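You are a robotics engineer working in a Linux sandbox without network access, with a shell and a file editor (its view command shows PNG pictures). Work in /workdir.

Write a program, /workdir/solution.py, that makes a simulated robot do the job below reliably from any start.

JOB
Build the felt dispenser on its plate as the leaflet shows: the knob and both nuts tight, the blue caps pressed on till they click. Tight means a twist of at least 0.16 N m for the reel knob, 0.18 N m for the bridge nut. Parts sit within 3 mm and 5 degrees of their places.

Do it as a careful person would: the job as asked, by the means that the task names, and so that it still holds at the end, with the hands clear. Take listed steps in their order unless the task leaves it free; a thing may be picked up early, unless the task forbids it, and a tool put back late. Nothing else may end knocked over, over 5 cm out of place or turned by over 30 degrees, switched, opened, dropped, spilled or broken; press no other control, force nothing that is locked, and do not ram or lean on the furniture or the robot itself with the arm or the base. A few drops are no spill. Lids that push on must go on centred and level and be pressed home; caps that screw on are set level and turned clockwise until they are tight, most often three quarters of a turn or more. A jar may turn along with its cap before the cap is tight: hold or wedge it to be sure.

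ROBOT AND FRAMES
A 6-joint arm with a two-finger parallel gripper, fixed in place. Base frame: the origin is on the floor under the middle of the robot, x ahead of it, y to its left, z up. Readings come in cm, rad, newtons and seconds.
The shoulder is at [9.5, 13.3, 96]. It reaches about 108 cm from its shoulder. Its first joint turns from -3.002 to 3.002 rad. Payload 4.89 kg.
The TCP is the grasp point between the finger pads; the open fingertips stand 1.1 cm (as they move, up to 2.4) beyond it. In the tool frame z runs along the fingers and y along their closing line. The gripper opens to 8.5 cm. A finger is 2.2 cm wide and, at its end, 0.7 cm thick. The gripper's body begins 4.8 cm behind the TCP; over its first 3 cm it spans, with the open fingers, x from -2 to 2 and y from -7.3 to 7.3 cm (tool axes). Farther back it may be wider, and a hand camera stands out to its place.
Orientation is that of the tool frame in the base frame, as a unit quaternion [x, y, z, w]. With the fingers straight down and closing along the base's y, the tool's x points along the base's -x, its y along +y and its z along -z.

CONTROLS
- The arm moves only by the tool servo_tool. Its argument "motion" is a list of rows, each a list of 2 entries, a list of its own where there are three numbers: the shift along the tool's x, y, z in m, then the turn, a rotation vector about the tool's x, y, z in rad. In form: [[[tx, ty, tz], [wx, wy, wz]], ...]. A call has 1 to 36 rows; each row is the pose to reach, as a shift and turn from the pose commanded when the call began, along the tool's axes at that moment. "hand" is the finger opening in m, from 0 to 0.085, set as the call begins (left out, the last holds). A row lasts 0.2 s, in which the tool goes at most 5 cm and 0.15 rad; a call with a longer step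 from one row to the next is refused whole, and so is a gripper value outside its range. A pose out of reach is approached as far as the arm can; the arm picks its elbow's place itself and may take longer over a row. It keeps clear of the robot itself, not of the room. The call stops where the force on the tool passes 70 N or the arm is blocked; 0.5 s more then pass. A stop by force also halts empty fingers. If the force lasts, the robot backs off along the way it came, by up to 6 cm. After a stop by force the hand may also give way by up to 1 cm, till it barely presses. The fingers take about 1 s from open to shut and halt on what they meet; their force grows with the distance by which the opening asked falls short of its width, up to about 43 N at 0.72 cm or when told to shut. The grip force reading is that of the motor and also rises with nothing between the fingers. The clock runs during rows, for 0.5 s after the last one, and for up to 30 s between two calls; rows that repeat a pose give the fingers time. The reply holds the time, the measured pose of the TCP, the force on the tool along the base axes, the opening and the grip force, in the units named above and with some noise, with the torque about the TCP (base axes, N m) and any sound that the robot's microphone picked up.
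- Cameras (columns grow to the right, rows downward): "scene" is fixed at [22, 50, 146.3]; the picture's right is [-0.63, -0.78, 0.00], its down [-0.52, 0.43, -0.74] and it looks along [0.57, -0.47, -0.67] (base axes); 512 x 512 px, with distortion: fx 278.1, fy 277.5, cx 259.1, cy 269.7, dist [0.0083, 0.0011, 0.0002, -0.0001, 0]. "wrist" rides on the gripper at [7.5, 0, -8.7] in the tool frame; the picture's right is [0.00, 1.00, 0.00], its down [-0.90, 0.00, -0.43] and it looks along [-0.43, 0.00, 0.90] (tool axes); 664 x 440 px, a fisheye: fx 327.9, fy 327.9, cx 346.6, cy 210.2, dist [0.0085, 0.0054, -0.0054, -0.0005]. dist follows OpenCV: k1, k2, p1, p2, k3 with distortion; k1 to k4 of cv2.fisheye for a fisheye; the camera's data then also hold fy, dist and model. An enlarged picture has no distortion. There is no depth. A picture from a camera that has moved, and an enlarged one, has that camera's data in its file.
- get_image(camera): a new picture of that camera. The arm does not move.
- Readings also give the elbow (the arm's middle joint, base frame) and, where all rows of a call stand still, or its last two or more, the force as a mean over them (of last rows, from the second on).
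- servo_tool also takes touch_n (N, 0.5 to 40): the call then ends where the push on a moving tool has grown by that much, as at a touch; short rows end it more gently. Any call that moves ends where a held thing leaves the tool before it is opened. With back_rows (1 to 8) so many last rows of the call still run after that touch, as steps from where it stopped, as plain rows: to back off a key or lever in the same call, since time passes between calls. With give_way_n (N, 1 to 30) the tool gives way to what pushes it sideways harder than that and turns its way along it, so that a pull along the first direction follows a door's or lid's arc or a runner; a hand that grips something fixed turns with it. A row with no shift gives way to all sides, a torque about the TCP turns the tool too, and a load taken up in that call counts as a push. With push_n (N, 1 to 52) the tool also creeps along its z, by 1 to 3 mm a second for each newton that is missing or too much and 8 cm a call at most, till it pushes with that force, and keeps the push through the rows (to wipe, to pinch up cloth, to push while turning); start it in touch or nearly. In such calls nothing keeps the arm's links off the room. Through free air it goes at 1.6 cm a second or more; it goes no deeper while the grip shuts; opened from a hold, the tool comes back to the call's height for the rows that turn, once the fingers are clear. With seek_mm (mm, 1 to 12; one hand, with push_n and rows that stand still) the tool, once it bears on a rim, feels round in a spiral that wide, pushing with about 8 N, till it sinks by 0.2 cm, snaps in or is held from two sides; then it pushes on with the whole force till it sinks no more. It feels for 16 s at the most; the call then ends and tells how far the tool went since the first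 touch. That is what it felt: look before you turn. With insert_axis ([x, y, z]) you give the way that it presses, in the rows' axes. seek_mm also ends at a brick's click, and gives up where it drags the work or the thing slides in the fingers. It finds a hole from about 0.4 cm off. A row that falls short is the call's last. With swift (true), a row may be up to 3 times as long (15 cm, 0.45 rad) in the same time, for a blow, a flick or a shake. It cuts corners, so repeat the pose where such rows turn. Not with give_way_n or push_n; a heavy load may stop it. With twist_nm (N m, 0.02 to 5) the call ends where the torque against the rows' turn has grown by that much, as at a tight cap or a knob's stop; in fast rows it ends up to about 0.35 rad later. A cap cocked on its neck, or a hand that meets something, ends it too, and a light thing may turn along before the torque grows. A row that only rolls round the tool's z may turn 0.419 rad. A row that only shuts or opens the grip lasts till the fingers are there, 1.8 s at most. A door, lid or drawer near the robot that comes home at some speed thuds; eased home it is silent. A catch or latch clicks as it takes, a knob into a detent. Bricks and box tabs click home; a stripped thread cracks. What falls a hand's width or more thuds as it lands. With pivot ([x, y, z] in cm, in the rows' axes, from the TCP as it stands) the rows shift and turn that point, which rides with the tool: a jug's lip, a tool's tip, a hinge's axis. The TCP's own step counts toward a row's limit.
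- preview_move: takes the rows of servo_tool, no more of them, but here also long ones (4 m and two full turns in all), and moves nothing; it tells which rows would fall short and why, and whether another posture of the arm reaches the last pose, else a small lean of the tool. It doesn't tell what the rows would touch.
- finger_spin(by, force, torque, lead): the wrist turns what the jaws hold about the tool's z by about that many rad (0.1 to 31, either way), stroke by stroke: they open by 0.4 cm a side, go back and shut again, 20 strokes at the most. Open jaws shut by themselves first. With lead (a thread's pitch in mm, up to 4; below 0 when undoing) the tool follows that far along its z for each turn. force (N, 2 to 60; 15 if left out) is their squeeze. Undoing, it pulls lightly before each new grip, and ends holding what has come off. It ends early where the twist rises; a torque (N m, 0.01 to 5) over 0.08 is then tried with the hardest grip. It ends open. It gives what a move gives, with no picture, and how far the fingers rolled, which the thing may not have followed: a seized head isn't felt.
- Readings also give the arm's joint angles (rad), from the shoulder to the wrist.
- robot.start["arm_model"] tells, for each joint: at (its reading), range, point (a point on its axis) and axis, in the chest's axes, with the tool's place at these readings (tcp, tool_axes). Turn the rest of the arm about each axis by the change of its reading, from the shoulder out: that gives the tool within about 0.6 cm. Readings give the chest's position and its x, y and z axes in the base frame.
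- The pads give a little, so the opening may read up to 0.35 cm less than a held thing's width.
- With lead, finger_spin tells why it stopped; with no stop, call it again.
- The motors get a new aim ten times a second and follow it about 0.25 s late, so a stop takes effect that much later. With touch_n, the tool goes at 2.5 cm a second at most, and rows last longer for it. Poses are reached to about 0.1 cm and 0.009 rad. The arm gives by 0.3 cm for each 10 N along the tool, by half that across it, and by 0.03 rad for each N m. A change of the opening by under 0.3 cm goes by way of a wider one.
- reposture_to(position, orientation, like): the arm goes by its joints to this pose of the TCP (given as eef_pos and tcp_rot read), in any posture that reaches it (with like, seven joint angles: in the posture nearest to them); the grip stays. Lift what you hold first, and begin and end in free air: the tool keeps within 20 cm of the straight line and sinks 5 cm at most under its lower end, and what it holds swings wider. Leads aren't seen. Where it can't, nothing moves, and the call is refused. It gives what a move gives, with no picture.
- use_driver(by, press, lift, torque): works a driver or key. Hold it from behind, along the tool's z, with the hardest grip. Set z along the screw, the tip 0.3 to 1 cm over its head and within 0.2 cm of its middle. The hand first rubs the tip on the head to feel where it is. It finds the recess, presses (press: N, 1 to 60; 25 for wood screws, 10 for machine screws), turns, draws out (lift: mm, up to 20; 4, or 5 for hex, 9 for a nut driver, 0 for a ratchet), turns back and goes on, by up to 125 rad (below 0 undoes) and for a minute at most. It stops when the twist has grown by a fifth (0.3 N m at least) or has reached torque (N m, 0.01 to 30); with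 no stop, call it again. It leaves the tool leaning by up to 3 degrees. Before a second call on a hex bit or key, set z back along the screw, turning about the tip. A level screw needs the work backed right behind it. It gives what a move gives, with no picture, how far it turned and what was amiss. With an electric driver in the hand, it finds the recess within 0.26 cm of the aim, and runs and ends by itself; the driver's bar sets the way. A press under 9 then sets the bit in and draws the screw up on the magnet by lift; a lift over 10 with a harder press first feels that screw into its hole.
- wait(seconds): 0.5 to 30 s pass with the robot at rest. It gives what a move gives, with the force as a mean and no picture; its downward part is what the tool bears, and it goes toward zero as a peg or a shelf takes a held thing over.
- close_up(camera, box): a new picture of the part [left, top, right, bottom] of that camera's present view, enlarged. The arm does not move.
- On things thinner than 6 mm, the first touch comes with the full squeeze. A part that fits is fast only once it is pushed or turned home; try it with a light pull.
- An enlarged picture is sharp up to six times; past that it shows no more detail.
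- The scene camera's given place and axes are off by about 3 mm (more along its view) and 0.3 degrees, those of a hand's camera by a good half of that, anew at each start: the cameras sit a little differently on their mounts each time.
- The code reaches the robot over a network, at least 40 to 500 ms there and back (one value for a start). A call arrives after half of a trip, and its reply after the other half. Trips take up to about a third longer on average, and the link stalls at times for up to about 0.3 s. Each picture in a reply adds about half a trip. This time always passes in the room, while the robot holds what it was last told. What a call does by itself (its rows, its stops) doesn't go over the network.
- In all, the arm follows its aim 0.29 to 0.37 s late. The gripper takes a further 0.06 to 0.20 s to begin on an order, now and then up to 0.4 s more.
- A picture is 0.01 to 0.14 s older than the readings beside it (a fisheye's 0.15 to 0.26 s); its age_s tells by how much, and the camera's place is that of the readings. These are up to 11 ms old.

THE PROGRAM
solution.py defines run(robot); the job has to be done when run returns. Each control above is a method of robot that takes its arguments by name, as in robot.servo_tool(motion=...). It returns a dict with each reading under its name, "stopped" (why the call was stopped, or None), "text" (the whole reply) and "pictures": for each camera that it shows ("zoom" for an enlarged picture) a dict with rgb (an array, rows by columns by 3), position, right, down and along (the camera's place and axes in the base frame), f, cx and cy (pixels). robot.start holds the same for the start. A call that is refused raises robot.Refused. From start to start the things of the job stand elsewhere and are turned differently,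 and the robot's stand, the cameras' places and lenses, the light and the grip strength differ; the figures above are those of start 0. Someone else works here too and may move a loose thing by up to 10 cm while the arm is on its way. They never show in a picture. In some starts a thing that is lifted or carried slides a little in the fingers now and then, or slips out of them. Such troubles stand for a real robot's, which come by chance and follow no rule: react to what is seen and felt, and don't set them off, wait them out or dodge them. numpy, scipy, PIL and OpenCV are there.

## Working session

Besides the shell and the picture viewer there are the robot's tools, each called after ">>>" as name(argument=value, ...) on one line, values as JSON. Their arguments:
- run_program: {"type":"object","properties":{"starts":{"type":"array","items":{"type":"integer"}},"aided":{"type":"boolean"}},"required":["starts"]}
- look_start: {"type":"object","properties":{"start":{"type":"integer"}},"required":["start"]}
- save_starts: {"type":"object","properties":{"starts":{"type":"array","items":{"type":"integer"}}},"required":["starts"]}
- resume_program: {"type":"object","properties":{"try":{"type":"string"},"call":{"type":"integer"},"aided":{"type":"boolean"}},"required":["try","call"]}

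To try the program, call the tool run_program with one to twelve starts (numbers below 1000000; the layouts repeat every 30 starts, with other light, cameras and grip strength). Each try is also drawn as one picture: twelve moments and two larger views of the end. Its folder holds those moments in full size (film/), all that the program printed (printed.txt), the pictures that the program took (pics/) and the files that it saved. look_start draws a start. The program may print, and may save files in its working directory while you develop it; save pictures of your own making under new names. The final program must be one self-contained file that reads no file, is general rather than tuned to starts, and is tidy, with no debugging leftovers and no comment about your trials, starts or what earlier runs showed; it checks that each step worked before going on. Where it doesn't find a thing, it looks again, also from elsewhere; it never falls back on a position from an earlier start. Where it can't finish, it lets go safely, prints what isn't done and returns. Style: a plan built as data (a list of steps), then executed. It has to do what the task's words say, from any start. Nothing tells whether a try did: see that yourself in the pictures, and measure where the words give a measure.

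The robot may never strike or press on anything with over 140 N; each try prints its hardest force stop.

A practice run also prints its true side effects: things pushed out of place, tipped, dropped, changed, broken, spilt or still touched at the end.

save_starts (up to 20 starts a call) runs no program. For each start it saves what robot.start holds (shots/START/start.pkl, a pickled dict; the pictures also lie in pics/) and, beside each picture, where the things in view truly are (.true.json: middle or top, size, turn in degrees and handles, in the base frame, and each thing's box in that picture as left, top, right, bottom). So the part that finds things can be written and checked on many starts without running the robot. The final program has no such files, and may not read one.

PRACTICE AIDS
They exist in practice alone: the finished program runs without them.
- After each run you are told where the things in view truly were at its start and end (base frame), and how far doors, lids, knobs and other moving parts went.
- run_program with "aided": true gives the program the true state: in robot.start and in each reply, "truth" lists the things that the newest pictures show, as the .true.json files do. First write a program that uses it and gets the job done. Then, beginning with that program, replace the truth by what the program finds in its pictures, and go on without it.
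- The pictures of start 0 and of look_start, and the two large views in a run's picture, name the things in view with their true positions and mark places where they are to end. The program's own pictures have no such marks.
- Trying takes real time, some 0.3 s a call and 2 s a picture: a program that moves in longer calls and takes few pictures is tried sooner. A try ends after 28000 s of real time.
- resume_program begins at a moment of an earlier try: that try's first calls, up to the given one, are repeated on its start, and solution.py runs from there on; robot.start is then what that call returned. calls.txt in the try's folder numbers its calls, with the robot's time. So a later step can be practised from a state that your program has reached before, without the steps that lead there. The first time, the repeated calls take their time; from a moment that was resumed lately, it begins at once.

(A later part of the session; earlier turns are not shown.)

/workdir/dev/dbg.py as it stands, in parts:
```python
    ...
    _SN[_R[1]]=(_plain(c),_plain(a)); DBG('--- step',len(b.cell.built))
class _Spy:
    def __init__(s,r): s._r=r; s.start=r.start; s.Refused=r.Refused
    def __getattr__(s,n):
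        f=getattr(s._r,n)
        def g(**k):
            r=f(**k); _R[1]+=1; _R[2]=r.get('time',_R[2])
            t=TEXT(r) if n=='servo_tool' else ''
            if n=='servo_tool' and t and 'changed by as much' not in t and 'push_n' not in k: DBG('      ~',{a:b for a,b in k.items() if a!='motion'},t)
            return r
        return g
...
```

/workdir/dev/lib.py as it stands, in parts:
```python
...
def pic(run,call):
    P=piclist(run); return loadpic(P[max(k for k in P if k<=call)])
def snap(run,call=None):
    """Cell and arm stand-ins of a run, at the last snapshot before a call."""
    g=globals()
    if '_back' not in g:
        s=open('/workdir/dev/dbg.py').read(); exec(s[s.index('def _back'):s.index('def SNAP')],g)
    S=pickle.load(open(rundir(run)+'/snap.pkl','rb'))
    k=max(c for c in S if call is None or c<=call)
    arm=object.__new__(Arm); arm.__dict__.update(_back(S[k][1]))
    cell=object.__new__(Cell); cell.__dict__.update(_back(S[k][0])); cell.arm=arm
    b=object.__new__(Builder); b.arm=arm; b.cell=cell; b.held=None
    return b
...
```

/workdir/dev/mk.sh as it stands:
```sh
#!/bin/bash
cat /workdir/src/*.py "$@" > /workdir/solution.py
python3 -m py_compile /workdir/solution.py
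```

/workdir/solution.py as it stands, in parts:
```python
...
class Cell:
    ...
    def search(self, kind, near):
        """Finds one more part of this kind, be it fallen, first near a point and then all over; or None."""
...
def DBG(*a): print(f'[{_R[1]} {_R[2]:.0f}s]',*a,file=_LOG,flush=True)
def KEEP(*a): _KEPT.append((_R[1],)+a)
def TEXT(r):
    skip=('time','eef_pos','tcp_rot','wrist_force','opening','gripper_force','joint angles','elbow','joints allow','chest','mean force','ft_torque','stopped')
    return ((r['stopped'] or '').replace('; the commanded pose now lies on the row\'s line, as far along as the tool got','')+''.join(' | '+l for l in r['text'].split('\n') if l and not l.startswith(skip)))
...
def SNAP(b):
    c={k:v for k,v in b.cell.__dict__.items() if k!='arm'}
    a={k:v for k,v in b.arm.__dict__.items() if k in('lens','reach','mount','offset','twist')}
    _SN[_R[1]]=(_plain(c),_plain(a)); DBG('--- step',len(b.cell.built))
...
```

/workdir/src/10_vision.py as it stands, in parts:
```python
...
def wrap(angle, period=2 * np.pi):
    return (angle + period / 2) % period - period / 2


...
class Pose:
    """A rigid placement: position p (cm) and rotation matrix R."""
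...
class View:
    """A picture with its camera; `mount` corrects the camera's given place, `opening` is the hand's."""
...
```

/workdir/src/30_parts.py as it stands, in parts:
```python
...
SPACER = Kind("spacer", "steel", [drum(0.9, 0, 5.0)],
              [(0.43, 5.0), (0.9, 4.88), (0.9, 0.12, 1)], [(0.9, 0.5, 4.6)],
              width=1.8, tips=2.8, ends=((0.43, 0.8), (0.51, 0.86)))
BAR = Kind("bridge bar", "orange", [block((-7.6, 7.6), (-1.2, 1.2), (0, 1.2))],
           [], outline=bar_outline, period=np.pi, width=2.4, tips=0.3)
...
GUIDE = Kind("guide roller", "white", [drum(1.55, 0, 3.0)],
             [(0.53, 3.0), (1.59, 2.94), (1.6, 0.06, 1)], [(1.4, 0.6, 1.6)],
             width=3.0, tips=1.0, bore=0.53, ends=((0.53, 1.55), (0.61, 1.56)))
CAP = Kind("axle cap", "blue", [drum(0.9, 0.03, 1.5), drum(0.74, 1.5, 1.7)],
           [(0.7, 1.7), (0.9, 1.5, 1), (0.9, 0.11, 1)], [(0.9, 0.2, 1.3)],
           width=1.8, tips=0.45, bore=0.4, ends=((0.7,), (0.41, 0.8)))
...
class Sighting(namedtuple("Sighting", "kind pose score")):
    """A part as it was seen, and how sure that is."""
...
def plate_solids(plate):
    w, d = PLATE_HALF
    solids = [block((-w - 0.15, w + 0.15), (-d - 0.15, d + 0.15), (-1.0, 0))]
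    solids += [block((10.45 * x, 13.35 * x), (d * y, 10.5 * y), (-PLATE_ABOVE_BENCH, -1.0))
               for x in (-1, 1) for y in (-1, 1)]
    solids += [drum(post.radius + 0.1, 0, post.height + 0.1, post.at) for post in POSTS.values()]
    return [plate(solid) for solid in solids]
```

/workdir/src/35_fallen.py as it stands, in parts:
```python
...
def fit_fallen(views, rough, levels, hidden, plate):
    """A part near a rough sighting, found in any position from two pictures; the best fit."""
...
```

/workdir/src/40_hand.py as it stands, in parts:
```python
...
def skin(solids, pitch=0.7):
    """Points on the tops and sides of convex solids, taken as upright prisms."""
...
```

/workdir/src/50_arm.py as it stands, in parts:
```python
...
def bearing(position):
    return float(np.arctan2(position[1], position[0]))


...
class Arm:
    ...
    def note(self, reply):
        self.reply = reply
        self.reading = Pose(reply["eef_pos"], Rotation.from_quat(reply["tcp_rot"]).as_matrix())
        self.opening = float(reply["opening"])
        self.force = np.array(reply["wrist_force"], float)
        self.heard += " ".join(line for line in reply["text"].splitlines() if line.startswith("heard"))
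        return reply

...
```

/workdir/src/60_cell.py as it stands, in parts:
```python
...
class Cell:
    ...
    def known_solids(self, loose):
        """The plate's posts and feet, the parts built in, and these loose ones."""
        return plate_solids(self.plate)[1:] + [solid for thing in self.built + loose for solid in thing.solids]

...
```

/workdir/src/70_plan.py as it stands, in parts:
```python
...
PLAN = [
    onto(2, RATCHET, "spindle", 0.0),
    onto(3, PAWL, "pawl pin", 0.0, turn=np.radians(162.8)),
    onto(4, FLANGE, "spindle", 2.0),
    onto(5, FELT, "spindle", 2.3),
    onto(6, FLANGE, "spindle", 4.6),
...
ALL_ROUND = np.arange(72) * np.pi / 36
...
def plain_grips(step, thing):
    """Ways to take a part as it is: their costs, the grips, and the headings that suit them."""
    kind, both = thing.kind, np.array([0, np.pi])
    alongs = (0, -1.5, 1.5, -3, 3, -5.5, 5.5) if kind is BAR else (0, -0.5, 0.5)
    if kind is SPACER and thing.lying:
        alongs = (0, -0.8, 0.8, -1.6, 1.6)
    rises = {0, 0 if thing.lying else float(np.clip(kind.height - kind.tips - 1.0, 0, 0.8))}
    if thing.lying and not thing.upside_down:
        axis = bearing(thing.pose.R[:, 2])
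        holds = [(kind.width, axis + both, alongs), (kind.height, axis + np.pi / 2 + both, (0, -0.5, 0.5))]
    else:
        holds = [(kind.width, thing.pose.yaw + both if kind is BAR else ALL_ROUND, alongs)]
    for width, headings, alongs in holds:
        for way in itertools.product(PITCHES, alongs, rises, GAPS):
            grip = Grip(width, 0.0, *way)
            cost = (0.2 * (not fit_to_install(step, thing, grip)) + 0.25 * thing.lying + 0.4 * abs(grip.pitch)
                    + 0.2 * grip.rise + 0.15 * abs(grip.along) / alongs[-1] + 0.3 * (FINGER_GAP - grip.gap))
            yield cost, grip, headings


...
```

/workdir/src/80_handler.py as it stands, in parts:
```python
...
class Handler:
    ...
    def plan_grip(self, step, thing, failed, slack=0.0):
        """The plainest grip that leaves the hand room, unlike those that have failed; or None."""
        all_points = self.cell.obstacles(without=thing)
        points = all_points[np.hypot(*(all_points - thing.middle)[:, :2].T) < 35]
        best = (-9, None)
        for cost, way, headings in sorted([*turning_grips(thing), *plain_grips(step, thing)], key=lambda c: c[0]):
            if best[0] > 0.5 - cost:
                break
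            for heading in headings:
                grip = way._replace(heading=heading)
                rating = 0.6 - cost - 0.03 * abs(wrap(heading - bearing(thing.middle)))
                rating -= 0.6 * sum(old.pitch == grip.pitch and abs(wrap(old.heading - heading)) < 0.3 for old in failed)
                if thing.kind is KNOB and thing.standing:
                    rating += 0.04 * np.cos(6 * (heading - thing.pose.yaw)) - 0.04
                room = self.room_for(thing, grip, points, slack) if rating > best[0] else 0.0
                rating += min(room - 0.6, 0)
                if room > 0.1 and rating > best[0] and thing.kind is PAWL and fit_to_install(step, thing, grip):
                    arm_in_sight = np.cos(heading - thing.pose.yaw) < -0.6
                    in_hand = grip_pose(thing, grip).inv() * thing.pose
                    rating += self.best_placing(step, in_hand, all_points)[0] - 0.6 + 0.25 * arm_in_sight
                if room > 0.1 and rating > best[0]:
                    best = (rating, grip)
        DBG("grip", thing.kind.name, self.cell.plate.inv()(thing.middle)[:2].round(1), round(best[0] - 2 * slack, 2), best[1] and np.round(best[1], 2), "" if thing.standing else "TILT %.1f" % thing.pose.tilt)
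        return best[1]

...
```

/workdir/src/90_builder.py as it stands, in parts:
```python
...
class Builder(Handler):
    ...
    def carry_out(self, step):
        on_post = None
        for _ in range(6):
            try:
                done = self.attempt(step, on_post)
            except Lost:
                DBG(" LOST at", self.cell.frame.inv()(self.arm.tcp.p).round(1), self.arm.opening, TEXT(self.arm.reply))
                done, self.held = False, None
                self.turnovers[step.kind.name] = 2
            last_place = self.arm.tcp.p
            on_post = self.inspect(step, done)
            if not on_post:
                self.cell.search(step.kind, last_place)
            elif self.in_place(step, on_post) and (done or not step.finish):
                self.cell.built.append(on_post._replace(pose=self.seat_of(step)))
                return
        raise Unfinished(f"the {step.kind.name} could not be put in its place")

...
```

View /workdir/pics/a.png

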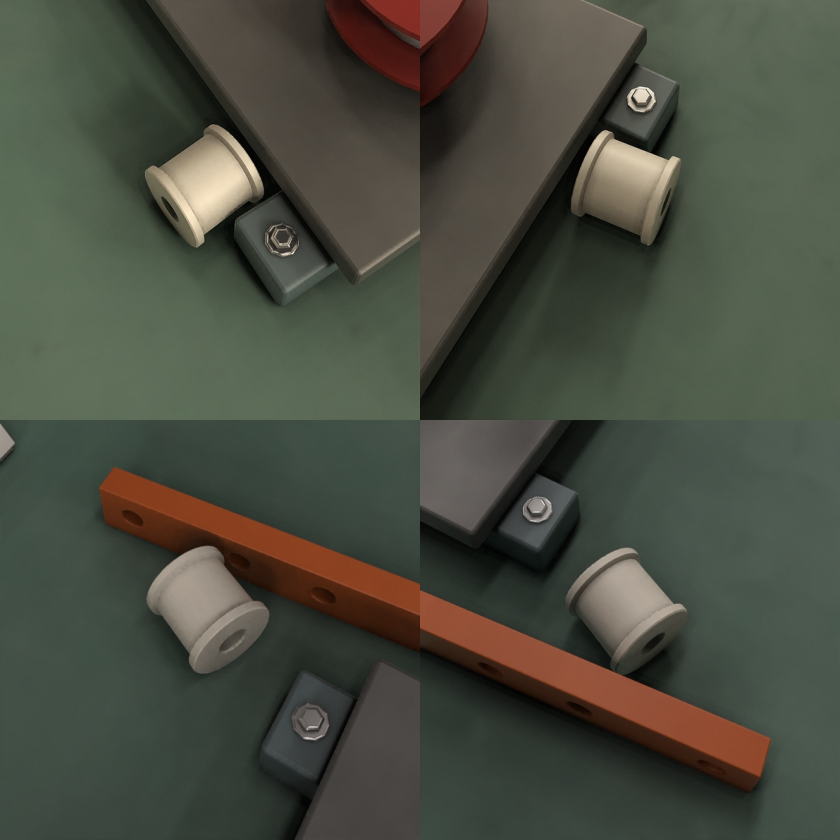

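```bash
cd /workdir && python3 - <<'E'
p='src/70_plan.py'; s=open(p).read()
old='''    alongs = (0, -1.5, 1.5, -3, 3, -5.5, 5.5) if kind is BAR else (0, -0.5, 0.5)
    if kind is SPACER and thing.lying:
        alongs = (0, -0.8, 0.8, -1.6, 1.6)
    rises = {0, 0 if thing.lying else float(np.clip(kind.height - kind.tips - 1.0, 0, 0.8))}
    if thing.lying and not thing.upside_down:
        axis = bearing(thing.pose.R[:, 2])
        holds = [(kind.width, axis + both, alongs), (kind.height, axis + np.pi / 2 + both, (0, -0.5, 0.5))]
    else:
        holds = [(kind.width, thing.pose.yaw + both if kind is BAR else ALL_ROUND, alongs)]
'''
new='''    rises = {0, 0 if thing.lying else float(np.clip(kind.height - kind.tips - 1.0, 0, 0.8))}
    if kind is BAR:
        holds = [(kind.width, thing.pose.yaw + both, (0, -1.5, 1.5, -3, 3, -5.5, 5.5))]
    elif thing.lying and not thing.upside_down:
        axis = bearing(thing.pose.R[:, 2])
        holds = [(kind.width, axis + both, (kind.height / 2 - 0.2) / 3 * np.array([0, -1, 1, -2, 2, -3, 3])),
                 (kind.height, axis + np.pi / 2 + both, (0, -0.5, 0.5))]
    else:
        holds = [(kind.width, ALL_ROUND, (0, -0.5, 0.5))]
'''
assert old in s; open(p,'w').write(s.replace(old,new))
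E
cat > dev/k9.py <<'E'
exec(open('/workdir/dev/lib.py').read())
import time
for run,call,kind,at,calls in (('023_start3',464,GUIDE,[-8.8,10.6,-3],(462,464)),('023_start4',692,GUIDE,[13.8,14.3,-3],(690,692)),('022_start12',790,CAP,[-3.2,.7,0],(792,794)),('022_start6',1130,CAP,[19.7,-2.8,-3],(1140,1142)),('021_start58',200,SPACER,[12.6,12.3,-3],(177,179))):
    b=snap(run,call); c=b.cell; b.turnovers=Counter(); c.fixed=np.vstack([skin(plate_solids(c.plate)),c.leaflet])
    V=[View(pic(run,k),b.arm.mount) for k in calls]
    t=fit_fallen(V,Sighting(kind,Pose(c.plate(at)),0),[c.plate(at)[2]],c.known_solids([]),c.plate)
    step=[s for s in PLAN if s.kind is kind][0]; t0=time.time()
    b.plan_grip(step,t,[]) or b.plan_grip(step,t,[],.45); print('  ',round(time.time()-t0,1))
E
python3 dev/k9.py
```

```text
grip guide roller [-8.9 10.6] -9.0 None TILT 1.6
grip guide roller [-8.9 10.6] -0.98 [3.  0.1 0.  1.3 0.  1.2 0. ] TILT 1.6
   0.2
grip guide roller [13.8 14.3] -0.13 [ 3.    5.85  0.   -1.3   0.    1.2   0.  ] TILT 1.6
   0.0
grip axle cap [-3.3  0.7] -0.53 [ 1.8  -1.11 -0.12  0.65  0.    1.2   0.  ] TILT 1.5
   0.2
grip axle cap [19.7 -2.8] 0.02 [ 1.8  -1.36  0.   -0.43  0.    1.2   0.  ] TILT 1.5
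   0.0
grip spacer [12.6 12.4] 0.09 [1.8  5.96 0.   0.77 0.   1.2  0.  ] TILT 1.1
   0.0
```

```bash
cd /workdir && cat > dev/final.py <<'E'
"""Writes the debug-free solution.py from src/ and lints it."""
import ast,glob,re,builtins,collections
text=''
for f in sorted(glob.glob('/workdir/src/*.py')):
    lines=[l for l in open(f).read().split('\n') if not re.match(r'\s*(DBG|KEEP|SNAP)\(',l)]
    text+='\n'.join(lines).strip('\n')+'\n\n\n'
text=text.rstrip('\n')+'\n'
open('/workdir/solution.py','w').write(text)
tree=ast.parse(text)
for i,l in enumerate(text.split('\n'),1):
    if len(l)>120: print('long',i,len(l))
    if re.search(r'DBG|KEEP|SNAP|TEXT\(|truth|\bopen\(',l): print('debug',i,l)
loads=collections.Counter(n.id for n in ast.walk(tree) if isinstance(n,ast.Name) and isinstance(n.ctx,ast.Load))
attrs=collections.Counter(n.attr for n in ast.walk(tree) if isinstance(n,ast.Attribute) and isinstance(n.ctx,ast.Load))
top=set()
for n in tree.body:
    if isinstance(n,(ast.FunctionDef,ast.ClassDef)): top.add(n.name)
    elif isinstance(n,ast.Assign): top|={m.id for t in n.targets for m in ast.walk(t) if isinstance(m,ast.Name)}
    elif isinstance(n,(ast.Import,ast.ImportFrom)): top|={(a.asname or a.name) for a in n.names}
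print('unused top',[t for t in top if not loads[t]])
for c in [n for n in tree.body if isinstance(n,ast.ClassDef)]:
    for m in c.body:
        if isinstance(m,ast.FunctionDef) and not m.name.startswith('__') and not attrs[m.name]: print('unused method',c.name,m.name)
print('unused attrs',{n.attr for n in ast.walk(tree) if isinstance(n,ast.Attribute) and isinstance(n.ctx,ast.Store) and not attrs[n.attr]})
def funcs(b):
    for n in b:
        if isinstance(n,ast.FunctionDef): yield n
        elif isinstance(n,ast.ClassDef): yield from funcs(n.body)
for f in funcs(tree.body):
    st={n.id for n in ast.walk(f) if isinstance(n,ast.Name) and isinstance(n.ctx,ast.Store)}|{a.arg for a in ast.walk(f) if isinstance(a,ast.arg)}|{n.name for n in ast.walk(f) if isinstance(n,(ast.FunctionDef,ast.ExceptHandler)) and n is not f and n.name}
    ld={n.id for n in ast.walk(f) if isinstance(n,ast.Name) and isinstance(n.ctx,ast.Load)}
    if st-ld-{'_','self'}: print('unused local',f.name,st-ld-{'_','self'})
    if ld-st-top-set(dir(builtins)): print('undefined',f.name,ld-st-top-set(dir(builtins)))
print(len(text.split('\n')),'lines')
E
python3 dev/final.py; grep -n "Kind(" solution.py | head -3; awk 'length>120{print NR": "$0}' solution.py
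```

```text
long 697 122
long 1535 121
unused top ['run']
unused attrs {'force'}
1865 lines
373:class Kind(namedtuple("Kind", "name colour solids rims sides outline period width tips bore ends",
402:RATCHET = Kind("ratchet wheel", "grey", [drum(2.8, 0, 0.8), drum(1.3, 0.8, 2.0)],
404:PAWL = Kind("pawl", "yellow", [drum(0.9, 0, 2.8), block((0, 4.9), (-0.4, 0.4), (0, 0.8))],
697:             corners = np.clip(np.round(pixels).astype(int) + self.PAD - shift, 0, np.array(self.maps.shape[:0:-1]) - side)
1535:                 rating -= 0.6 * sum(old.pitch == grip.pitch and abs(wrap(old.heading - heading)) < 0.3 for old in failed)
```

```bash
cd /workdir && python3 - <<'E'
import re
def sub(p,old,new):
    s=open(p).read(); assert s.count(old)==1,(p,old,s.count(old)); open(p,'w').write(s.replace(old,new))
sub('src/35_fallen.py','''            corners = np.clip(np.round(pixels).astype(int) + self.PAD - shift, 0, np.array(self.maps.shape[:0:-1]) - side)
''','''            last = np.array(self.maps.shape[:0:-1]) - side
            corners = np.clip(np.round(pixels).astype(int) + self.PAD - shift, 0, last)
''')
sub('src/80_handler.py','''                rating = 0.6 - cost - 0.03 * abs(wrap(heading - bearing(thing.middle)))
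                rating -= 0.6 * sum(old.pitch == grip.pitch and abs(wrap(old.heading - heading)) < 0.3 for old in failed)
''','''                tried = sum(old.pitch == grip.pitch and abs(wrap(old.heading - heading)) < 0.3 for old in failed)
                rating = 0.6 - cost - 0.03 * abs(wrap(heading - bearing(thing.middle))) - 0.6 * tried
''')
sub('src/50_arm.py','''        self.force = np.array(reply["wrist_force"], float)
''','')
sub('src/90_builder.py','''                done, self.held = False, None
''','''                print(f"The {step.kind.name} has left the fingers; looking for it.")
                done, self.held = False, None
''')
s=open('dev/dbg.py').read()
s=s.replace("class _Spy:","Arm.force=property(lambda s: np.array(s.reply['wrist_force']))\nclass _Spy:")
open('dev/dbg.py','w').write(s)
E
python3 dev/final.py; dev/mk.sh dev/dbg.py; head -30 runs/021_start58/calls.txt | cut -c1-200; rm -rf old/src_024; cp -r src old/src_024
```

```text
unused top ['run']
unused attrs set()
1866 lines
1 3.6 s servo_tool
2 3.6 s close_up
3 5.7 s servo_tool
4 5.8 s close_up
5 8.1 s servo_tool
6 8.2 s close_up
7 10.7 s servo_tool
8 10.8 s close_up
9 13.3 s servo_tool
10 13.3 s close_up
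11 15.7 s servo_tool
12 15.7 s close_up
13 18.3 s servo_tool
14 18.3 s close_up
15 20.8 s servo_tool
16 20.9 s close_up
17 23.4 s servo_tool
18 23.4 s close_up
19 26.7 s servo_tool
20 26.8 s close_up
21 30.1 s servo_tool
22 30.2 s close_up
23 32.5 s servo_tool
24 32.6 s close_up
25 35.9 s servo_tool
26 36.0 s close_up
27 39.3 s servo_tool
28 39.3 s close_up
29 41.9 s servo_tool
30 41.9 s close_up
```

>>> run_program(starts=[100,101,102,103,104,105,106,107,108,109,110,111])

```text
start 100: the program ran to its end; ended at 1060 s after 323 calls; force stops 0; side effects: none; picture: runs/024_start100/film.png
truly, at the start (base frame, cm): ratchet wheel middle [0.6, 80.9, 75.0], turned 23.0 degrees; pawl middle [15.0, 66.4, 75.4], turned -43.0 degrees; reel flange middle [29.5, 74.4, 75.3], turned -47.0 degrees; reel flange middle [15.8, 77.4, 75.3], turned 49.0 degrees; felt reel middle [33.6, 92.6, 75.1], turned -18.0 degrees; guide roller middle [70.0, 38.8, 75.5], turned -123.0 degrees; spacer middle [74.5, 33.7, 76.5], turned -101.0 degrees; guide roller middle [40.6, 35.5, 75.5], turned -90.0 degrees; spacer middle [61.0, 43.6, 76.5], turned -145.0 degrees; knurled roller middle [52.2, 59.9, 75.5], turned -109.0 degrees; pinch roller middle [55.5, 39.1, 75.5], turned -92.0 degrees; bridge bar middle [76.8, 47.0, 74.6], turned -82.0 degrees; reel knob middle [27.5, 86.7, 75.5], turned -59.0 degrees; axle cap middle [54.3, 32.4, 74.8], turned -28.0 degrees; bridge nut middle [55.3, 26.5, 75.0], turned -152.0 degrees; axle cap middle [67.3, 23.2, 74.8], turned -7.0 degrees
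truly, at the end (base frame, cm): pawl middle [35.5, 56.3, 78.4], turned 117.0 degrees; reel flange middle [35.7, 61.9, 80.3], turned -72.0 degrees; reel flange middle [35.7, 61.9, 82.8], turned 13.0 degrees; guide roller middle [44.9, 59.7, 80.4], turned -153.0 degrees; spacer middle [50.0, 56.4, 79.5], turned -81.0 degrees; guide roller middle [48.6, 46.1, 80.4], turned -85.0 degrees; spacer middle [41.2, 47.6, 79.5], turned -135.0 degrees; knurled roller middle [46.8, 53.2, 80.4], turned -109.0 degrees; pinch roller middle [44.4, 50.8, 80.4], turned -82.0 degrees; bridge bar middle [45.5, 52.0, 82.6], turned -45.0 degrees; reel knob middle [35.7, 61.9, 85.6], turned -67.0 degrees; axle cap middle [48.6, 46.1, 82.8], turned -13.0 degrees; bridge nut middle [41.2, 47.6, 84.2], turned -154.0 degrees; axle cap middle [44.9, 59.8, 82.8], turned 17.0 degrees; bridge nut middle [50.0, 56.4, 84.2], turned -173.0 degrees; leaflet middle [64.3, 79.1, 87.3], turned -38.0 degrees
The felt dispenser is built.

start 101: the program ran to its end; ended at 1084 s after 321 calls; force stops 0; side effects: none; picture: runs/024_start101/film.png
truly, at the start (base frame, cm): ratchet wheel middle [60.6, 33.1, 75.0], turned 165.0 degrees; pawl middle [51.4, 25.3, 75.4], turned -17.0 degrees; reel flange middle [66.6, 17.1, 75.3], turned -160.0 degrees; reel flange middle [48.7, 15.4, 75.3], turned -13.0 degrees; felt reel middle [78.5, 17.2, 75.1], turned 87.0 degrees; guide roller middle [70.7, -5.5, 75.5], turned -18.0 degrees; spacer middle [49.5, -14.6, 76.5], turned 74.0 degrees; guide roller middle [75.8, -45.3, 75.5], turned 154.0 degrees; spacer middle [63.0, -23.7, 76.5], turned 90.0 degrees; knurled roller middle [45.4, -2.4, 75.5], turned 22.0 degrees; pinch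 roller middle [59.9, -34.9, 75.5], turned -168.0 degrees; bridge bar middle [52.3, -31.2, 74.6], turned 9.0 degrees; reel knob middle [74.3, 6.3, 75.5], turned -1.0 degrees; axle cap middle [63.2, -29.4, 74.8], turned -169.0 degrees; bridge nut middle [45.9, -42.4, 75.0], turned -107.0 degrees; axle cap middle [54.8, -44.1, 74.8], turned 3.0 degrees
truly, at the end (base frame, cm): pawl middle [54.8, -0.3, 78.4], turned 73.0 degrees; reel flange middle [59.0, 3.6, 80.3], turned 167.0 degrees; reel flange middle [59.0, 3.5, 82.8], turned -33.0 degrees; guide roller middle [57.0, -16.8, 80.4], turned -24.0 degrees; spacer middle [52.8, -10.5, 79.5], turned 74.0 degrees; guide roller middle [64.0, -4.4, 80.4], turned 149.0 degrees; spacer middle [65.2, -10.5, 79.5], turned 110.0 degrees; knurled roller middle [60.6, -10.5, 80.4], turned 27.0 degrees; pinch roller middle [57.3, -10.5, 80.4], turned -138.0 degrees; bridge bar middle [58.9, -10.4, 82.6], turned 90.0 degrees; reel knob middle [59.0, 3.5, 85.6], turned 5.0 degrees; axle cap middle [64.0, -4.5, 82.8], turned -151.0 degrees; bridge nut middle [52.8, -10.5, 84.2], turned -80.0 degrees; axle cap middle [57.0, -16.8, 82.8], turned 38.0 degrees; bridge nut middle [65.2, -10.5, 84.2], turned -62.0 degrees; leaflet middle [91.2, -13.1, 87.3], turned -91.0 degrees
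The felt dispenser is built.

start 102: the program ran to its end; ended at 1294 s after 314 calls; force stops 0; side effects: none; picture: runs/024_start102/film.png
truly, at the start (base frame, cm): ratchet wheel middle [42.3, 32.1, 75.0], turned -128.0 degrees; pawl middle [52.3, 45.9, 75.4], turned 67.0 degrees; reel flange middle [43.5, 20.0, 75.3], turned 28.0 degrees; reel flange middle [66.3, 37.3, 75.3], turned 10.0 degrees; felt reel middle [61.5, 23.9, 75.1], turned -30.0 degrees; guide roller middle [49.4, -25.7, 75.5], turned -32.0 degrees; spacer middle [42.2, -6.8, 76.5], turned 141.0 degrees; guide roller middle [41.5, -21.5, 75.5], turned -42.0 degrees; spacer middle [46.7, -17.3, 76.5], turned -79.0 degrees; knurled roller middle [60.6, -31.1, 75.5], turned 119.0 degrees; pinch roller middle [58.2, -42.0, 75.5], turned 171.0 degrees; bridge bar middle [64.7, -20.4, 74.6], turned -85.0 degrees; reel knob middle [79.9, 27.4, 75.5], turned 176.0 degrees; axle cap middle [41.5, -32.1, 74.8], turned -30.0 degrees; bridge nut middle [67.6, 3.8, 75.0], turned -144.0 degrees; axle cap middle [42.4, -28.2, 74.8], turned -168.0 degrees
truly, at the end (base frame, cm): pawl middle [49.8, 4.8, 78.4], turned 73.0 degrees; reel flange middle [54.0, 8.5, 82.8], turned 10.0 degrees; reel flange middle [54.0, 8.5, 80.3], turned -15.0 degrees; guide roller middle [52.0, -11.8, 80.4], turned -2.0 degrees; spacer middle [47.8, -5.4, 79.5], turned 156.0 degrees; guide roller middle [59.0, 0.5, 80.4], turned -61.0 degrees; spacer middle [60.2, -5.5, 79.5], turned -20.0 degrees; knurled roller middle [55.7, -5.5, 80.4], turned 146.0 degrees; pinch roller middle [52.4, -5.5, 80.4], turned -154.0 degrees; bridge bar middle [53.9, -5.6, 82.6], turned -90.0 degrees;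 reel knob middle [54.0, 8.5, 85.6], turned -116.0 degrees; axle cap middle [52.0, -11.8, 82.8], turned 16.0 degrees; bridge nut middle [60.2, -5.5, 84.2], turned -165.0 degrees; axle cap middle [59.0, 0.5, 82.8], turned -114.0 degrees; bridge nut middle [47.8, -5.5, 84.2], turned -120.0 degrees; leaflet middle [85.0, 0.3, 87.3], turned -86.0 degrees
The felt dispenser is built.

start 103: the program ran to its end; ended at 1033 s after 321 calls; force stops 0; side effects: none; picture: runs/024_start103/film.png
truly, at the start (base frame, cm): ratchet wheel middle [58.2, -32.0, 75.0], turned 50.0 degrees; pawl middle [63.5, -57.0, 75.4], turned -47.0 degrees; reel flange middle [67.3, -45.7, 75.3], turned 146.0 degrees; reel flange middle [71.1, -17.0, 75.3], turned -66.0 degrees; felt reel middle [74.9, -31.9, 75.1], turned 24.0 degrees; guide roller middle [42.4, -76.2, 75.5], turned 4.0 degrees; spacer middle [44.3, -69.1, 76.5], turned 138.0 degrees; guide roller middle [33.4, -46.1, 75.5], turned -35.0 degrees; spacer middle [36.2, -78.9, 76.5], turned 97.0 degrees; knurled roller middle [53.9, -65.2, 75.5], turned -103.0 degrees; pinch roller middle [24.9, -88.6, 75.5], turned 166.0 degrees; bridge bar middle [13.6, -72.3, 74.6], turned -13.0 degrees; reel knob middle [83.0, -56.8, 75.5], turned 124.0 degrees; axle cap middle [5.5, -86.8, 74.8], turned -44.0 degrees; bridge nut middle [29.8, -80.0, 75.0], turned 126.0 degrees; axle cap middle [23.0, -54.6, 74.8], turned 10.0 degrees
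truly, at the end (base frame, cm): pawl middle [42.1, -49.6, 78.4], turned 28.0 degrees; reel flange middle [47.7, -49.8, 80.3], turned 136.0 degrees; reel flange middle [47.8, -49.9, 82.8], turned -96.0 degrees; guide roller middle [31.9, -62.8, 80.4], turned -21.0 degrees; spacer middle [33.5, -55.4, 79.5], turned 147.0 degrees; guide roller middle [45.6, -59.0, 80.4], turned -75.0 degrees; spacer middle [42.2, -64.1, 79.5], turned 117.0 degrees; knurled roller middle [39.0, -61.0, 80.4], turned -99.0 degrees; pinch roller middle [36.6, -58.6, 80.4], turned -165.0 degrees; bridge bar middle [37.9, -59.8, 82.6], turned 45.0 degrees; reel knob middle [47.7, -49.9, 85.6], turned 140.0 degrees; axle cap middle [31.9, -62.8, 82.8], turned -5.0 degrees; bridge nut middle [42.2, -64.1, 84.2], turned 129.0 degrees; axle cap middle [45.6, -59.1, 82.8], turned 30.0 degrees; bridge nut middle [33.4, -55.4, 84.2], turned 160.0 degrees; leaflet middle [62.8, -84.7, 87.3], turned -126.0 degrees
The felt dispenser is built.

start 104: the program ran to its end; ended at 1121 s after 314 calls; force stops 0; side effects: none; picture: runs/024_start104/film.png
truly, at the start (base frame, cm): ratchet wheel middle [42.2, 50.8, 75.0], turned 71.0 degrees; pawl middle [53.5, 53.3, 75.4], turned -26.0 degrees; reel flange middle [51.9, 29.7, 75.3], turned 139.0 degrees; reel flange middle [66.1, 51.7, 75.3], turned -117.0 degrees; felt reel middle [67.8, 2.6, 75.1], turned 174.0 degrees; guide roller middle [59.5, -16.3, 75.5], turned -168.0 degrees; spacer middle [40.7, -24.3, 76.5], turned 81.0 degrees; guide roller middle [50.2, -25.7, 75.5], turned 136.0 degrees; spacer middle [41.5, 5.9, 76.5], turned 171.0 degrees; knurled roller middle [49.6, -15.8, 75.5], turned 141.0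 degrees; pinch roller middle [68.9, -12.8, 75.5], turned 90.0 degrees; bridge bar middle [74.0, -17.8, 74.6], turned 4.0 degrees; reel knob middle [69.8, 25.6, 75.5], turned 10.0 degrees; axle cap middle [63.5, -29.5, 74.8], turned 81.0 degrees; bridge nut middle [40.8, -3.0, 75.0], turned -164.0 degrees; axle cap middle [57.7, -22.2, 74.8], turned 16.0 degrees
truly, at the end (base frame, cm): pawl middle [49.8, 9.7, 78.4], turned 72.0 degrees; reel flange middle [54.0, 13.5, 80.3], turned 114.0 degrees; reel flange middle [54.0, 13.6, 82.8], turned -153.0 degrees; felt reel middle [53.9, 13.6, 80.4], turned 174.0 degrees; guide roller middle [52.0, -6.8, 80.4], turned -148.0 degrees; spacer middle [60.2, -0.5, 79.5], turned 110.0 degrees; guide roller middle [59.0, 5.5, 80.4], turned 116.0 degrees; spacer middle [47.8, -0.5, 79.5], turned 161.0 degrees; knurled roller middle [55.7, -0.5, 80.4], turned 162.0 degrees; pinch roller middle [52.3, -0.5, 80.4], turned 100.0 degrees; bridge bar middle [54.0, -0.5, 82.6], turned 90.0 degrees; reel knob middle [54.0, 13.5, 85.6], turned 4.0 degrees; axle cap middle [52.0, -6.8, 82.8], turned 110.0 degrees; bridge nut middle [47.8, -0.5, 84.2], turned -177.0 degrees; axle cap middle [59.0, 5.5, 82.8], turned 39.0 degrees; bridge nut middle [60.2, -0.5, 84.2], turned -16.0 degrees
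The felt dispenser is built.

start 105: the program ran to its end; ended at 1202 s after 346 calls; force stops 0; side effects: none; picture: runs/024_start105/film.png
truly, at the start (base frame, cm): ratchet wheel middle [60.3, 20.4, 75.0], turned -150.0 degrees; pawl middle [71.8, 31.3, 75.4], turned -139.0 degrees; reel flange middle [95.7, 33.8, 75.3], turned -114.0 degrees; reel flange middle [82.2, 40.5, 75.3], turned 4.0 degrees; felt reel middle [70.1, 41.7, 75.1], turned -49.0 degrees; guide roller middle [81.4, -25.6, 75.5], turned -123.0 degrees; spacer middle [80.5, -16.4, 76.5], turned 93.0 degrees; guide roller middle [58.4, -0.3, 75.5], turned 97.0 degrees; spacer middle [66.7, -53.4, 76.5], turned -1.0 degrees; knurled roller middle [64.1, -22.7, 75.5], turned -85.0 degrees; pinch roller middle [62.8, -27.7, 75.5], turned 103.0 degrees; bridge bar middle [56.3, -33.9, 74.6], turned -4.0 degrees; reel knob middle [80.7, 15.9, 75.5], turned 20.0 degrees; bridge nut middle [79.7, -6.6, 75.0], turned -61.0 degrees; bridge nut middle [58.3, -7.2, 75.0], turned -153.0 degrees
truly, at the end (base frame, cm): pawl middle [64.8, 4.7, 78.4], turned 73.0 degrees; reel flange middle [69.0, 8.5, 82.8], turned -127.0 degrees; reel flange middle [69.0, 8.5, 80.3], turned -16.0 degrees; guide roller middle [74.0, 0.6, 80.4], turned -149.0 degrees; spacer middle [75.2, -5.5, 79.5], turned 108.0 degrees; guide roller middle [67.0, -11.8, 80.4], turned 106.0 degrees; spacer middle [62.8, -5.5, 79.5], turned 37.0 degrees; knurled roller middle [70.7, -5.5, 80.4], turned -65.0 degrees; pinch roller middle [67.4, -5.5, 80.4], turned 158.0 degrees; bridge bar middle [68.9, -5.5, 82.6], turned 89.0 degrees; reel knob middle [69.0, 8.5, 85.6], turned 4.0 degrees; axle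 cap middle [74.0, 0.5, 82.8], turned 92.0 degrees; bridge nut middle [75.2, -5.5, 84.2], turned -68.0 degrees; axle cap middle [67.0, -11.8, 82.8], turned -19.0 degrees; bridge nut middle [62.8, -5.5, 84.2], turned -172.0 degrees; leaflet middle [102.1, 0.7, 87.3], turned -81.0 degrees
The felt dispenser is built.

start 106: the program ran to its end; ended at 1175 s after 384 calls; force stops 0; side effects: none; picture: runs/024_start106/film.png
truly, at the start (base frame, cm): ratchet wheel middle [79.2, 26.5, 75.0], turned 88.0 degrees; pawl middle [54.7, 17.7, 75.4], turned -140.0 degrees; reel flange middle [67.7, 24.2, 75.3], turned -57.0 degrees; reel flange middle [77.7, 42.9, 75.3], turned -84.0 degrees; felt reel middle [90.0, 38.2, 75.1], turned 98.0 degrees; guide roller middle [64.4, -36.1, 75.5], turned -6.0 degrees; spacer middle [81.1, 7.7, 76.5], turned -56.0 degrees; guide roller middle [80.8, -4.6, 75.5], turned -83.0 degrees; spacer middle [80.4, -21.5, 76.5], turned -23.0 degrees; knurled roller middle [58.6, 1.1, 75.5], turned 132.0 degrees; pinch roller middle [81.4, -49.4, 75.5], turned -159.0 degrees; bridge bar middle [87.4, -32.6, 74.6], turned 107.0 degrees; reel knob middle [57.2, 33.0, 75.5], turned 15.0 degrees; axle cap middle [56.5, -40.4, 74.8], turned 124.0 degrees; bridge nut middle [56.4, -47.1, 75.0], turned 20.0 degrees
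truly, at the end (base frame, cm): pawl middle [64.9, 4.8, 78.4], turned 73.0 degrees; reel flange middle [69.0, 8.6, 82.8], turned -83.0 degrees; reel flange middle [69.0, 8.5, 80.3], turned -120.0 degrees; guide roller middle [67.0, -11.7, 80.4], turned -20.0 degrees; spacer middle [62.8, -5.4, 79.5], turned -71.0 degrees; guide roller middle [74.0, 0.5, 80.4], turned 32.0 degrees; spacer middle [75.2, -5.5, 79.5], turned -8.0 degrees; knurled roller middle [70.6, -5.4, 80.4], turned 132.0 degrees; pinch roller middle [67.3, -5.5, 80.4], turned -129.0 degrees; bridge bar middle [69.0, -5.4, 82.6], turned 90.0 degrees; reel knob middle [69.0, 8.5, 85.6], turned 5.0 degrees; axle cap middle [67.0, -11.8, 82.8], turned 8.0 degrees; bridge nut middle [75.2, -5.5, 84.2], turned -58.0 degrees; axle cap middle [74.0, 0.5, 82.8], turned 155.0 degrees; bridge nut middle [62.8, -5.5, 84.2], turned 36.0 degrees
The felt reel has left the fingers; looking for it.
The bridge nut has left the fingers; looking for it.
The felt dispenser is built.

start 107: the program ran to its end; ended at 1037 s after 316 calls; force stops 0; side effects: none; picture: runs/024_start107/film.png
truly, at the start (base frame, cm): ratchet wheel middle [85.4, 39.6, 75.0], turned 171.0 degrees; pawl middle [62.4, 53.7, 75.4], turned 132.0 degrees; reel flange middle [67.1, 36.3, 75.3], turned -23.0 degrees; reel flange middle [53.9, 35.3, 75.3], turned 93.0 degrees; felt reel middle [77.6, 55.2, 75.1], turned 69.0 degrees; guide roller middle [49.2, 15.8, 75.5], turned -100.0 degrees; spacer middle [80.2, 19.3, 76.5], turned -54.0 degrees; guide roller middle [52.7, -32.5, 75.5], turned -153.0 degrees; spacer middle [75.6, 8.6, 76.5], turned 94.0 degrees; knurled roller middle [70.7, -26.9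, 75.5], turned 32.0 degrees; pinch roller middle [58.3, -27.4, 75.5], turned -159.0 degrees; bridge bar middle [58.4, -14.3, 74.6], turned -42.0 degrees; reel knob middle [57.0, 44.0, 75.5], turned -137.0 degrees; axle cap middle [82.1, -18.4, 74.8], turned -24.0 degrees; bridge nut middle [77.8, -29.8, 75.0], turned -153.0 degrees; axle cap middle [55.4, -38.4, 74.8], turned 152.0 degrees
truly, at the end (base frame, cm): pawl middle [59.9, 14.7, 78.4], turned 72.0 degrees; reel flange middle [64.0, 18.5, 82.8], turned -53.0 degrees; reel flange middle [64.0, 18.5, 80.3], turned 53.0 degrees; guide roller middle [62.0, -1.8, 80.4], turned -126.0 degrees; spacer middle [57.8, 4.6, 79.5], turned -75.0 degrees; guide roller middle [69.0, 10.5, 80.4], turned -168.0 degrees; spacer middle [70.2, 4.5, 79.5], turned 89.0 degrees; knurled roller middle [65.7, 4.5, 80.4], turned 53.0 degrees; pinch roller middle [62.3, 4.5, 80.4], turned -134.0 degrees; bridge bar middle [64.0, 4.5, 82.6], turned -90.0 degrees; reel knob middle [64.0, 18.5, 85.6], turned -172.0 degrees; axle cap middle [69.0, 10.5, 82.8], turned -14.0 degrees; bridge nut middle [57.8, 4.5, 84.2], turned -154.0 degrees; axle cap middle [62.0, -1.8, 82.8], turned -178.0 degrees; bridge nut middle [70.2, 4.5, 84.2], turned -158.0 degrees; leaflet middle [99.0, 6.3, 87.3], turned -95.0 degrees
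The felt dispenser is built.

start 108: the program ran to its end; ended at 1091 s after 322 calls; force stops 0; side effects: none; picture: runs/024_start108/film.png
truly, at the start (base frame, cm): ratchet wheel middle [50.4, 32.2, 75.0], turned -65.0 degrees; pawl middle [44.0, 28.8, 75.4], turned 89.0 degrees; reel flange middle [62.3, 30.9, 75.3], turned -76.0 degrees; reel flange middle [78.7, 38.2, 75.3], turned -15.0 degrees; felt reel middle [74.5, 26.5, 75.1], turned -23.0 degrees; guide roller middle [45.5, 19.3, 75.5], turned -161.0 degrees; spacer middle [44.2, -1.3, 76.5], turned 135.0 degrees; guide roller middle [73.4, -20.6, 75.5], turned 17.0 degrees; spacer middle [70.7, -14.0, 76.5], turned -26.0 degrees; knurled roller middle [47.4, 12.9, 75.5], turned 67.0 degrees; pinch roller middle [75.2, -3.9, 75.5], turned 89.0 degrees; bridge bar middle [46.8, -21.3, 74.6], turned -16.0 degrees; reel knob middle [49.0, 42.7, 75.5], turned -159.0 degrees; axle cap middle [75.5, -14.3, 74.8], turned -31.0 degrees; bridge nut middle [70.4, 11.0, 75.0], turned -140.0 degrees; axle cap middle [47.7, -7.1, 74.8], turned -149.0 degrees
truly, at the end (base frame, cm): pawl middle [54.8, 14.7, 78.4], turned 72.0 degrees; reel flange middle [59.0, 18.5, 82.8], turned -96.0 degrees; reel flange middle [59.0, 18.5, 80.3], turned -39.0 degrees; felt reel middle [58.9, 18.4, 80.4], turned -43.0 degrees; guide roller middle [57.0, -1.8, 80.4], turned 175.0 degrees; spacer middle [52.8, 4.5, 79.5], turned 135.0 degrees; guide roller middle [64.0, 10.5, 80.4], turned -8.0 degrees; spacer middle [65.2, 4.5, 79.5], turned -15.0 degrees; knurled roller middle [60.7, 4.5, 80.4], turned 53.0 degrees; pinch roller middle [57.3, 4.5, 80.4], turned 94.0 degrees; bridge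 bar middle [59.0, 4.4, 82.6], turned 90.0 degrees; reel knob middle [59.0, 18.5, 85.6], turned -177.0 degrees; axle cap middle [57.0, -1.8, 82.8], turned -16.0 degrees; bridge nut middle [65.2, 4.5, 84.2], turned -163.0 degrees; axle cap middle [64.0, 10.5, 82.8], turned -137.0 degrees; bridge nut middle [52.8, 4.5, 84.2], turned -83.0 degrees
The felt dispenser is built.

start 109: the program ran to its end; ended at 1053 s after 334 calls; force stops 0; side effects: none; picture: runs/024_start109/film.png
truly, at the start (base frame, cm): ratchet wheel middle [68.1, 46.4, 75.0], turned -122.0 degrees; pawl middle [55.8, 37.7, 75.4], turned -47.0 degrees; reel flange middle [65.3, 27.2, 75.3], turned -132.0 degrees; reel flange middle [47.4, 27.0, 75.3], turned -153.0 degrees; felt reel middle [70.6, -2.0, 75.1], turned -9.0 degrees; guide roller middle [41.7, 4.1, 75.5], turned -138.0 degrees; spacer middle [39.8, -34.2, 76.5], turned 44.0 degrees; guide roller middle [63.9, -24.0, 75.5], turned 49.0 degrees; spacer middle [41.1, -16.2, 76.5], turned -28.0 degrees; knurled roller middle [39.4, 14.8, 75.5], turned 95.0 degrees; pinch roller middle [42.9, -3.1, 75.5], turned 42.0 degrees; bridge bar middle [67.0, -14.3, 74.6], turned 115.0 degrees; reel knob middle [55.0, 51.7, 75.5], turned -108.0 degrees; axle cap middle [51.7, -37.8, 74.8], turned -22.0 degrees; bridge nut middle [48.5, -43.0, 75.0], turned -80.0 degrees; axle cap middle [47.6, -18.8, 74.8], turned 47.0 degrees
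truly, at the end (base frame, cm): pawl middle [49.8, 9.7, 78.4], turned 73.0 degrees; reel flange middle [54.0, 13.5, 80.3], turned -152.0 degrees; reel flange middle [54.0, 13.5, 82.8], turned -178.0 degrees; guide roller middle [59.0, 5.5, 80.4], turned -88.0 degrees; spacer middle [47.8, -0.5, 79.5], turned 85.0 degrees; guide roller middle [52.0, -6.8, 80.4], turned 74.0 degrees; spacer middle [60.2, -0.5, 79.5], turned -4.0 degrees; knurled roller middle [55.6, -0.5, 80.4], turned 80.0 degrees; pinch roller middle [52.4, -0.5, 80.4], turned 67.0 degrees; bridge bar middle [54.0, -0.5, 82.6], turned 90.0 degrees; reel knob middle [54.0, 13.5, 85.6], turned -172.0 degrees; axle cap middle [59.0, 5.5, 82.8], turned 18.0 degrees; bridge nut middle [47.8, -0.5, 84.2], turned -60.0 degrees; axle cap middle [52.0, -6.8, 82.8], turned 62.0 degrees; bridge nut middle [60.2, -0.5, 84.2], turned 24.0 degrees; leaflet middle [88.2, 2.0, 87.3], turned -94.0 degrees
The felt dispenser is built.

start 110: the program ran to its end; ended at 1078 s after 309 calls; force stops 0; side effects: none; picture: runs/024_start110/film.png
truly, at the start (base frame, cm): ratchet wheel middle [73.7, 17.5, 75.0], turned -93.0 degrees; pawl middle [49.6, 34.1, 75.4], turned 107.0 degrees; reel flange middle [63.3, 24.2, 75.3], turned 98.0 degrees; reel flange middle [61.3, 38.7, 75.3], turned 70.0 degrees; felt reel middle [73.1, 41.9, 75.1], turned -102.0 degrees; guide roller middle [53.8, -19.3, 75.5], turned -16.0 degrees; spacer middle [42.8, -23.9, 76.5], turned 47.0 degrees; guide roller middle [62.9, -17.6, 75.5], turned -153.0 degrees; spacer middle [56.5, -37.5, 76.5], turned -100.0 degrees; knurled roller middle [72.2, 0.6, 75.5], turned 133.0 degrees; pinch roller middle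 [48.7, -40.0, 75.5], turned 103.0 degrees; bridge bar middle [80.5, -21.8, 74.6], turned -66.0 degrees; reel knob middle [53.9, 23.7, 75.5], turned -149.0 degrees; axle cap middle [66.2, -42.2, 74.8], turned 162.0 degrees; bridge nut middle [63.8, -36.5, 75.0], turned -72.0 degrees; axle cap middle [71.7, -41.4, 74.8], turned 120.0 degrees
truly, at the end (base frame, cm): pawl middle [54.9, 4.7, 78.4], turned 72.0 degrees; reel flange middle [59.0, 8.5, 82.8], turned 73.0 degrees; reel flange middle [59.0, 8.5, 80.3], turned 35.0 degrees; guide roller middle [57.0, -11.8, 80.4], turned -66.0 degrees; spacer middle [52.8, -5.4, 79.5], turned 72.0 degrees; guide roller middle [64.0, 0.5, 80.4], turned -127.0 degrees; spacer middle [65.2, -5.5, 79.5], turned -70.0 degrees; knurled roller middle [60.6, -5.5, 80.4], turned 133.0 degrees; pinch roller middle [57.3, -5.5, 80.4], turned 143.0 degrees; bridge bar middle [59.0, -5.4, 82.6], turned -90.0 degrees; reel knob middle [59.0, 8.5, 85.6], turned 179.0 degrees; axle cap middle [57.0, -11.8, 82.8], turned -173.0 degrees; bridge nut middle [65.2, -5.5, 84.2], turned -57.0 degrees; axle cap middle [64.0, 0.5, 82.8], turned 144.0 degrees; bridge nut middle [52.8, -5.5, 84.2], turned 38.0 degrees; leaflet middle [90.4, 11.8, 87.3], turned -91.0 degrees
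The felt dispenser is built.

start 111: the program ran to its end; ended at 1110 s after 312 calls; force stops 0; side effects: none; picture: runs/024_start111/film.png
truly, at the start (base frame, cm): ratchet wheel middle [60.4, 17.9, 75.0], turned 23.0 degrees; pawl middle [88.8, 27.6, 75.4], turned 86.0 degrees; reel flange middle [79.0, 20.3, 75.3], turned -74.0 degrees; reel flange middle [67.3, 42.4, 75.3], turned -73.0 degrees; felt reel middle [83.5, -1.2, 75.1], turned -16.0 degrees; guide roller middle [72.4, -28.6, 75.5], turned 95.0 degrees; spacer middle [56.1, 0.3, 76.5], turned -118.0 degrees; guide roller middle [57.8, -24.4, 75.5], turned -94.0 degrees; spacer middle [62.1, -37.3, 76.5], turned 142.0 degrees; knurled roller middle [66.9, -33.1, 75.5], turned -109.0 degrees; pinch roller middle [74.2, -36.8, 75.5], turned 52.0 degrees; bridge bar middle [93.5, -36.5, 74.6], turned -131.0 degrees; reel knob middle [86.0, 10.8, 75.5], turned -40.0 degrees; axle cap middle [78.4, -29.2, 74.8], turned -91.0 degrees; bridge nut middle [64.6, -27.4, 75.0], turned -147.0 degrees; axle cap middle [55.0, -46.5, 74.8], turned 157.0 degrees
truly, at the end (base frame, cm): pawl middle [64.9, -0.3, 78.4], turned 72.0 degrees; reel flange middle [69.0, 3.6, 80.3], turned -85.0 degrees; reel flange middle [69.0, 3.5, 82.8], turned -98.0 degrees; guide roller middle [67.1, -16.8, 80.4], turned 126.0 degrees; spacer middle [75.2, -10.5, 79.5], turned -113.0 degrees; guide roller middle [74.0, -4.5, 80.4], turned -104.0 degrees; spacer middle [62.8, -10.5, 79.5], turned 177.0 degrees; knurled roller middle [70.6, -10.5, 80.4], turned -89.0 degrees; pinch roller middle [67.4, -10.5, 80.4], turned 77.0 degrees; bridge bar middle [68.9, -10.5, 82.6], turned -89.0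 degrees; reel knob middle [69.0, 3.5, 85.6], turned -52.0 degrees; axle cap middle [67.0, -16.8, 82.8], turned -67.0 degrees; bridge nut middle [75.2, -10.5, 84.2], turned -145.0 degrees; axle cap middle [74.0, -4.5, 82.8], turned -160.0 degrees; bridge nut middle [62.8, -10.5, 84.2], turned -179.0 degrees; leaflet middle [102.6, -4.3, 87.3], turned -86.0 degrees
The felt dispenser is built.
```

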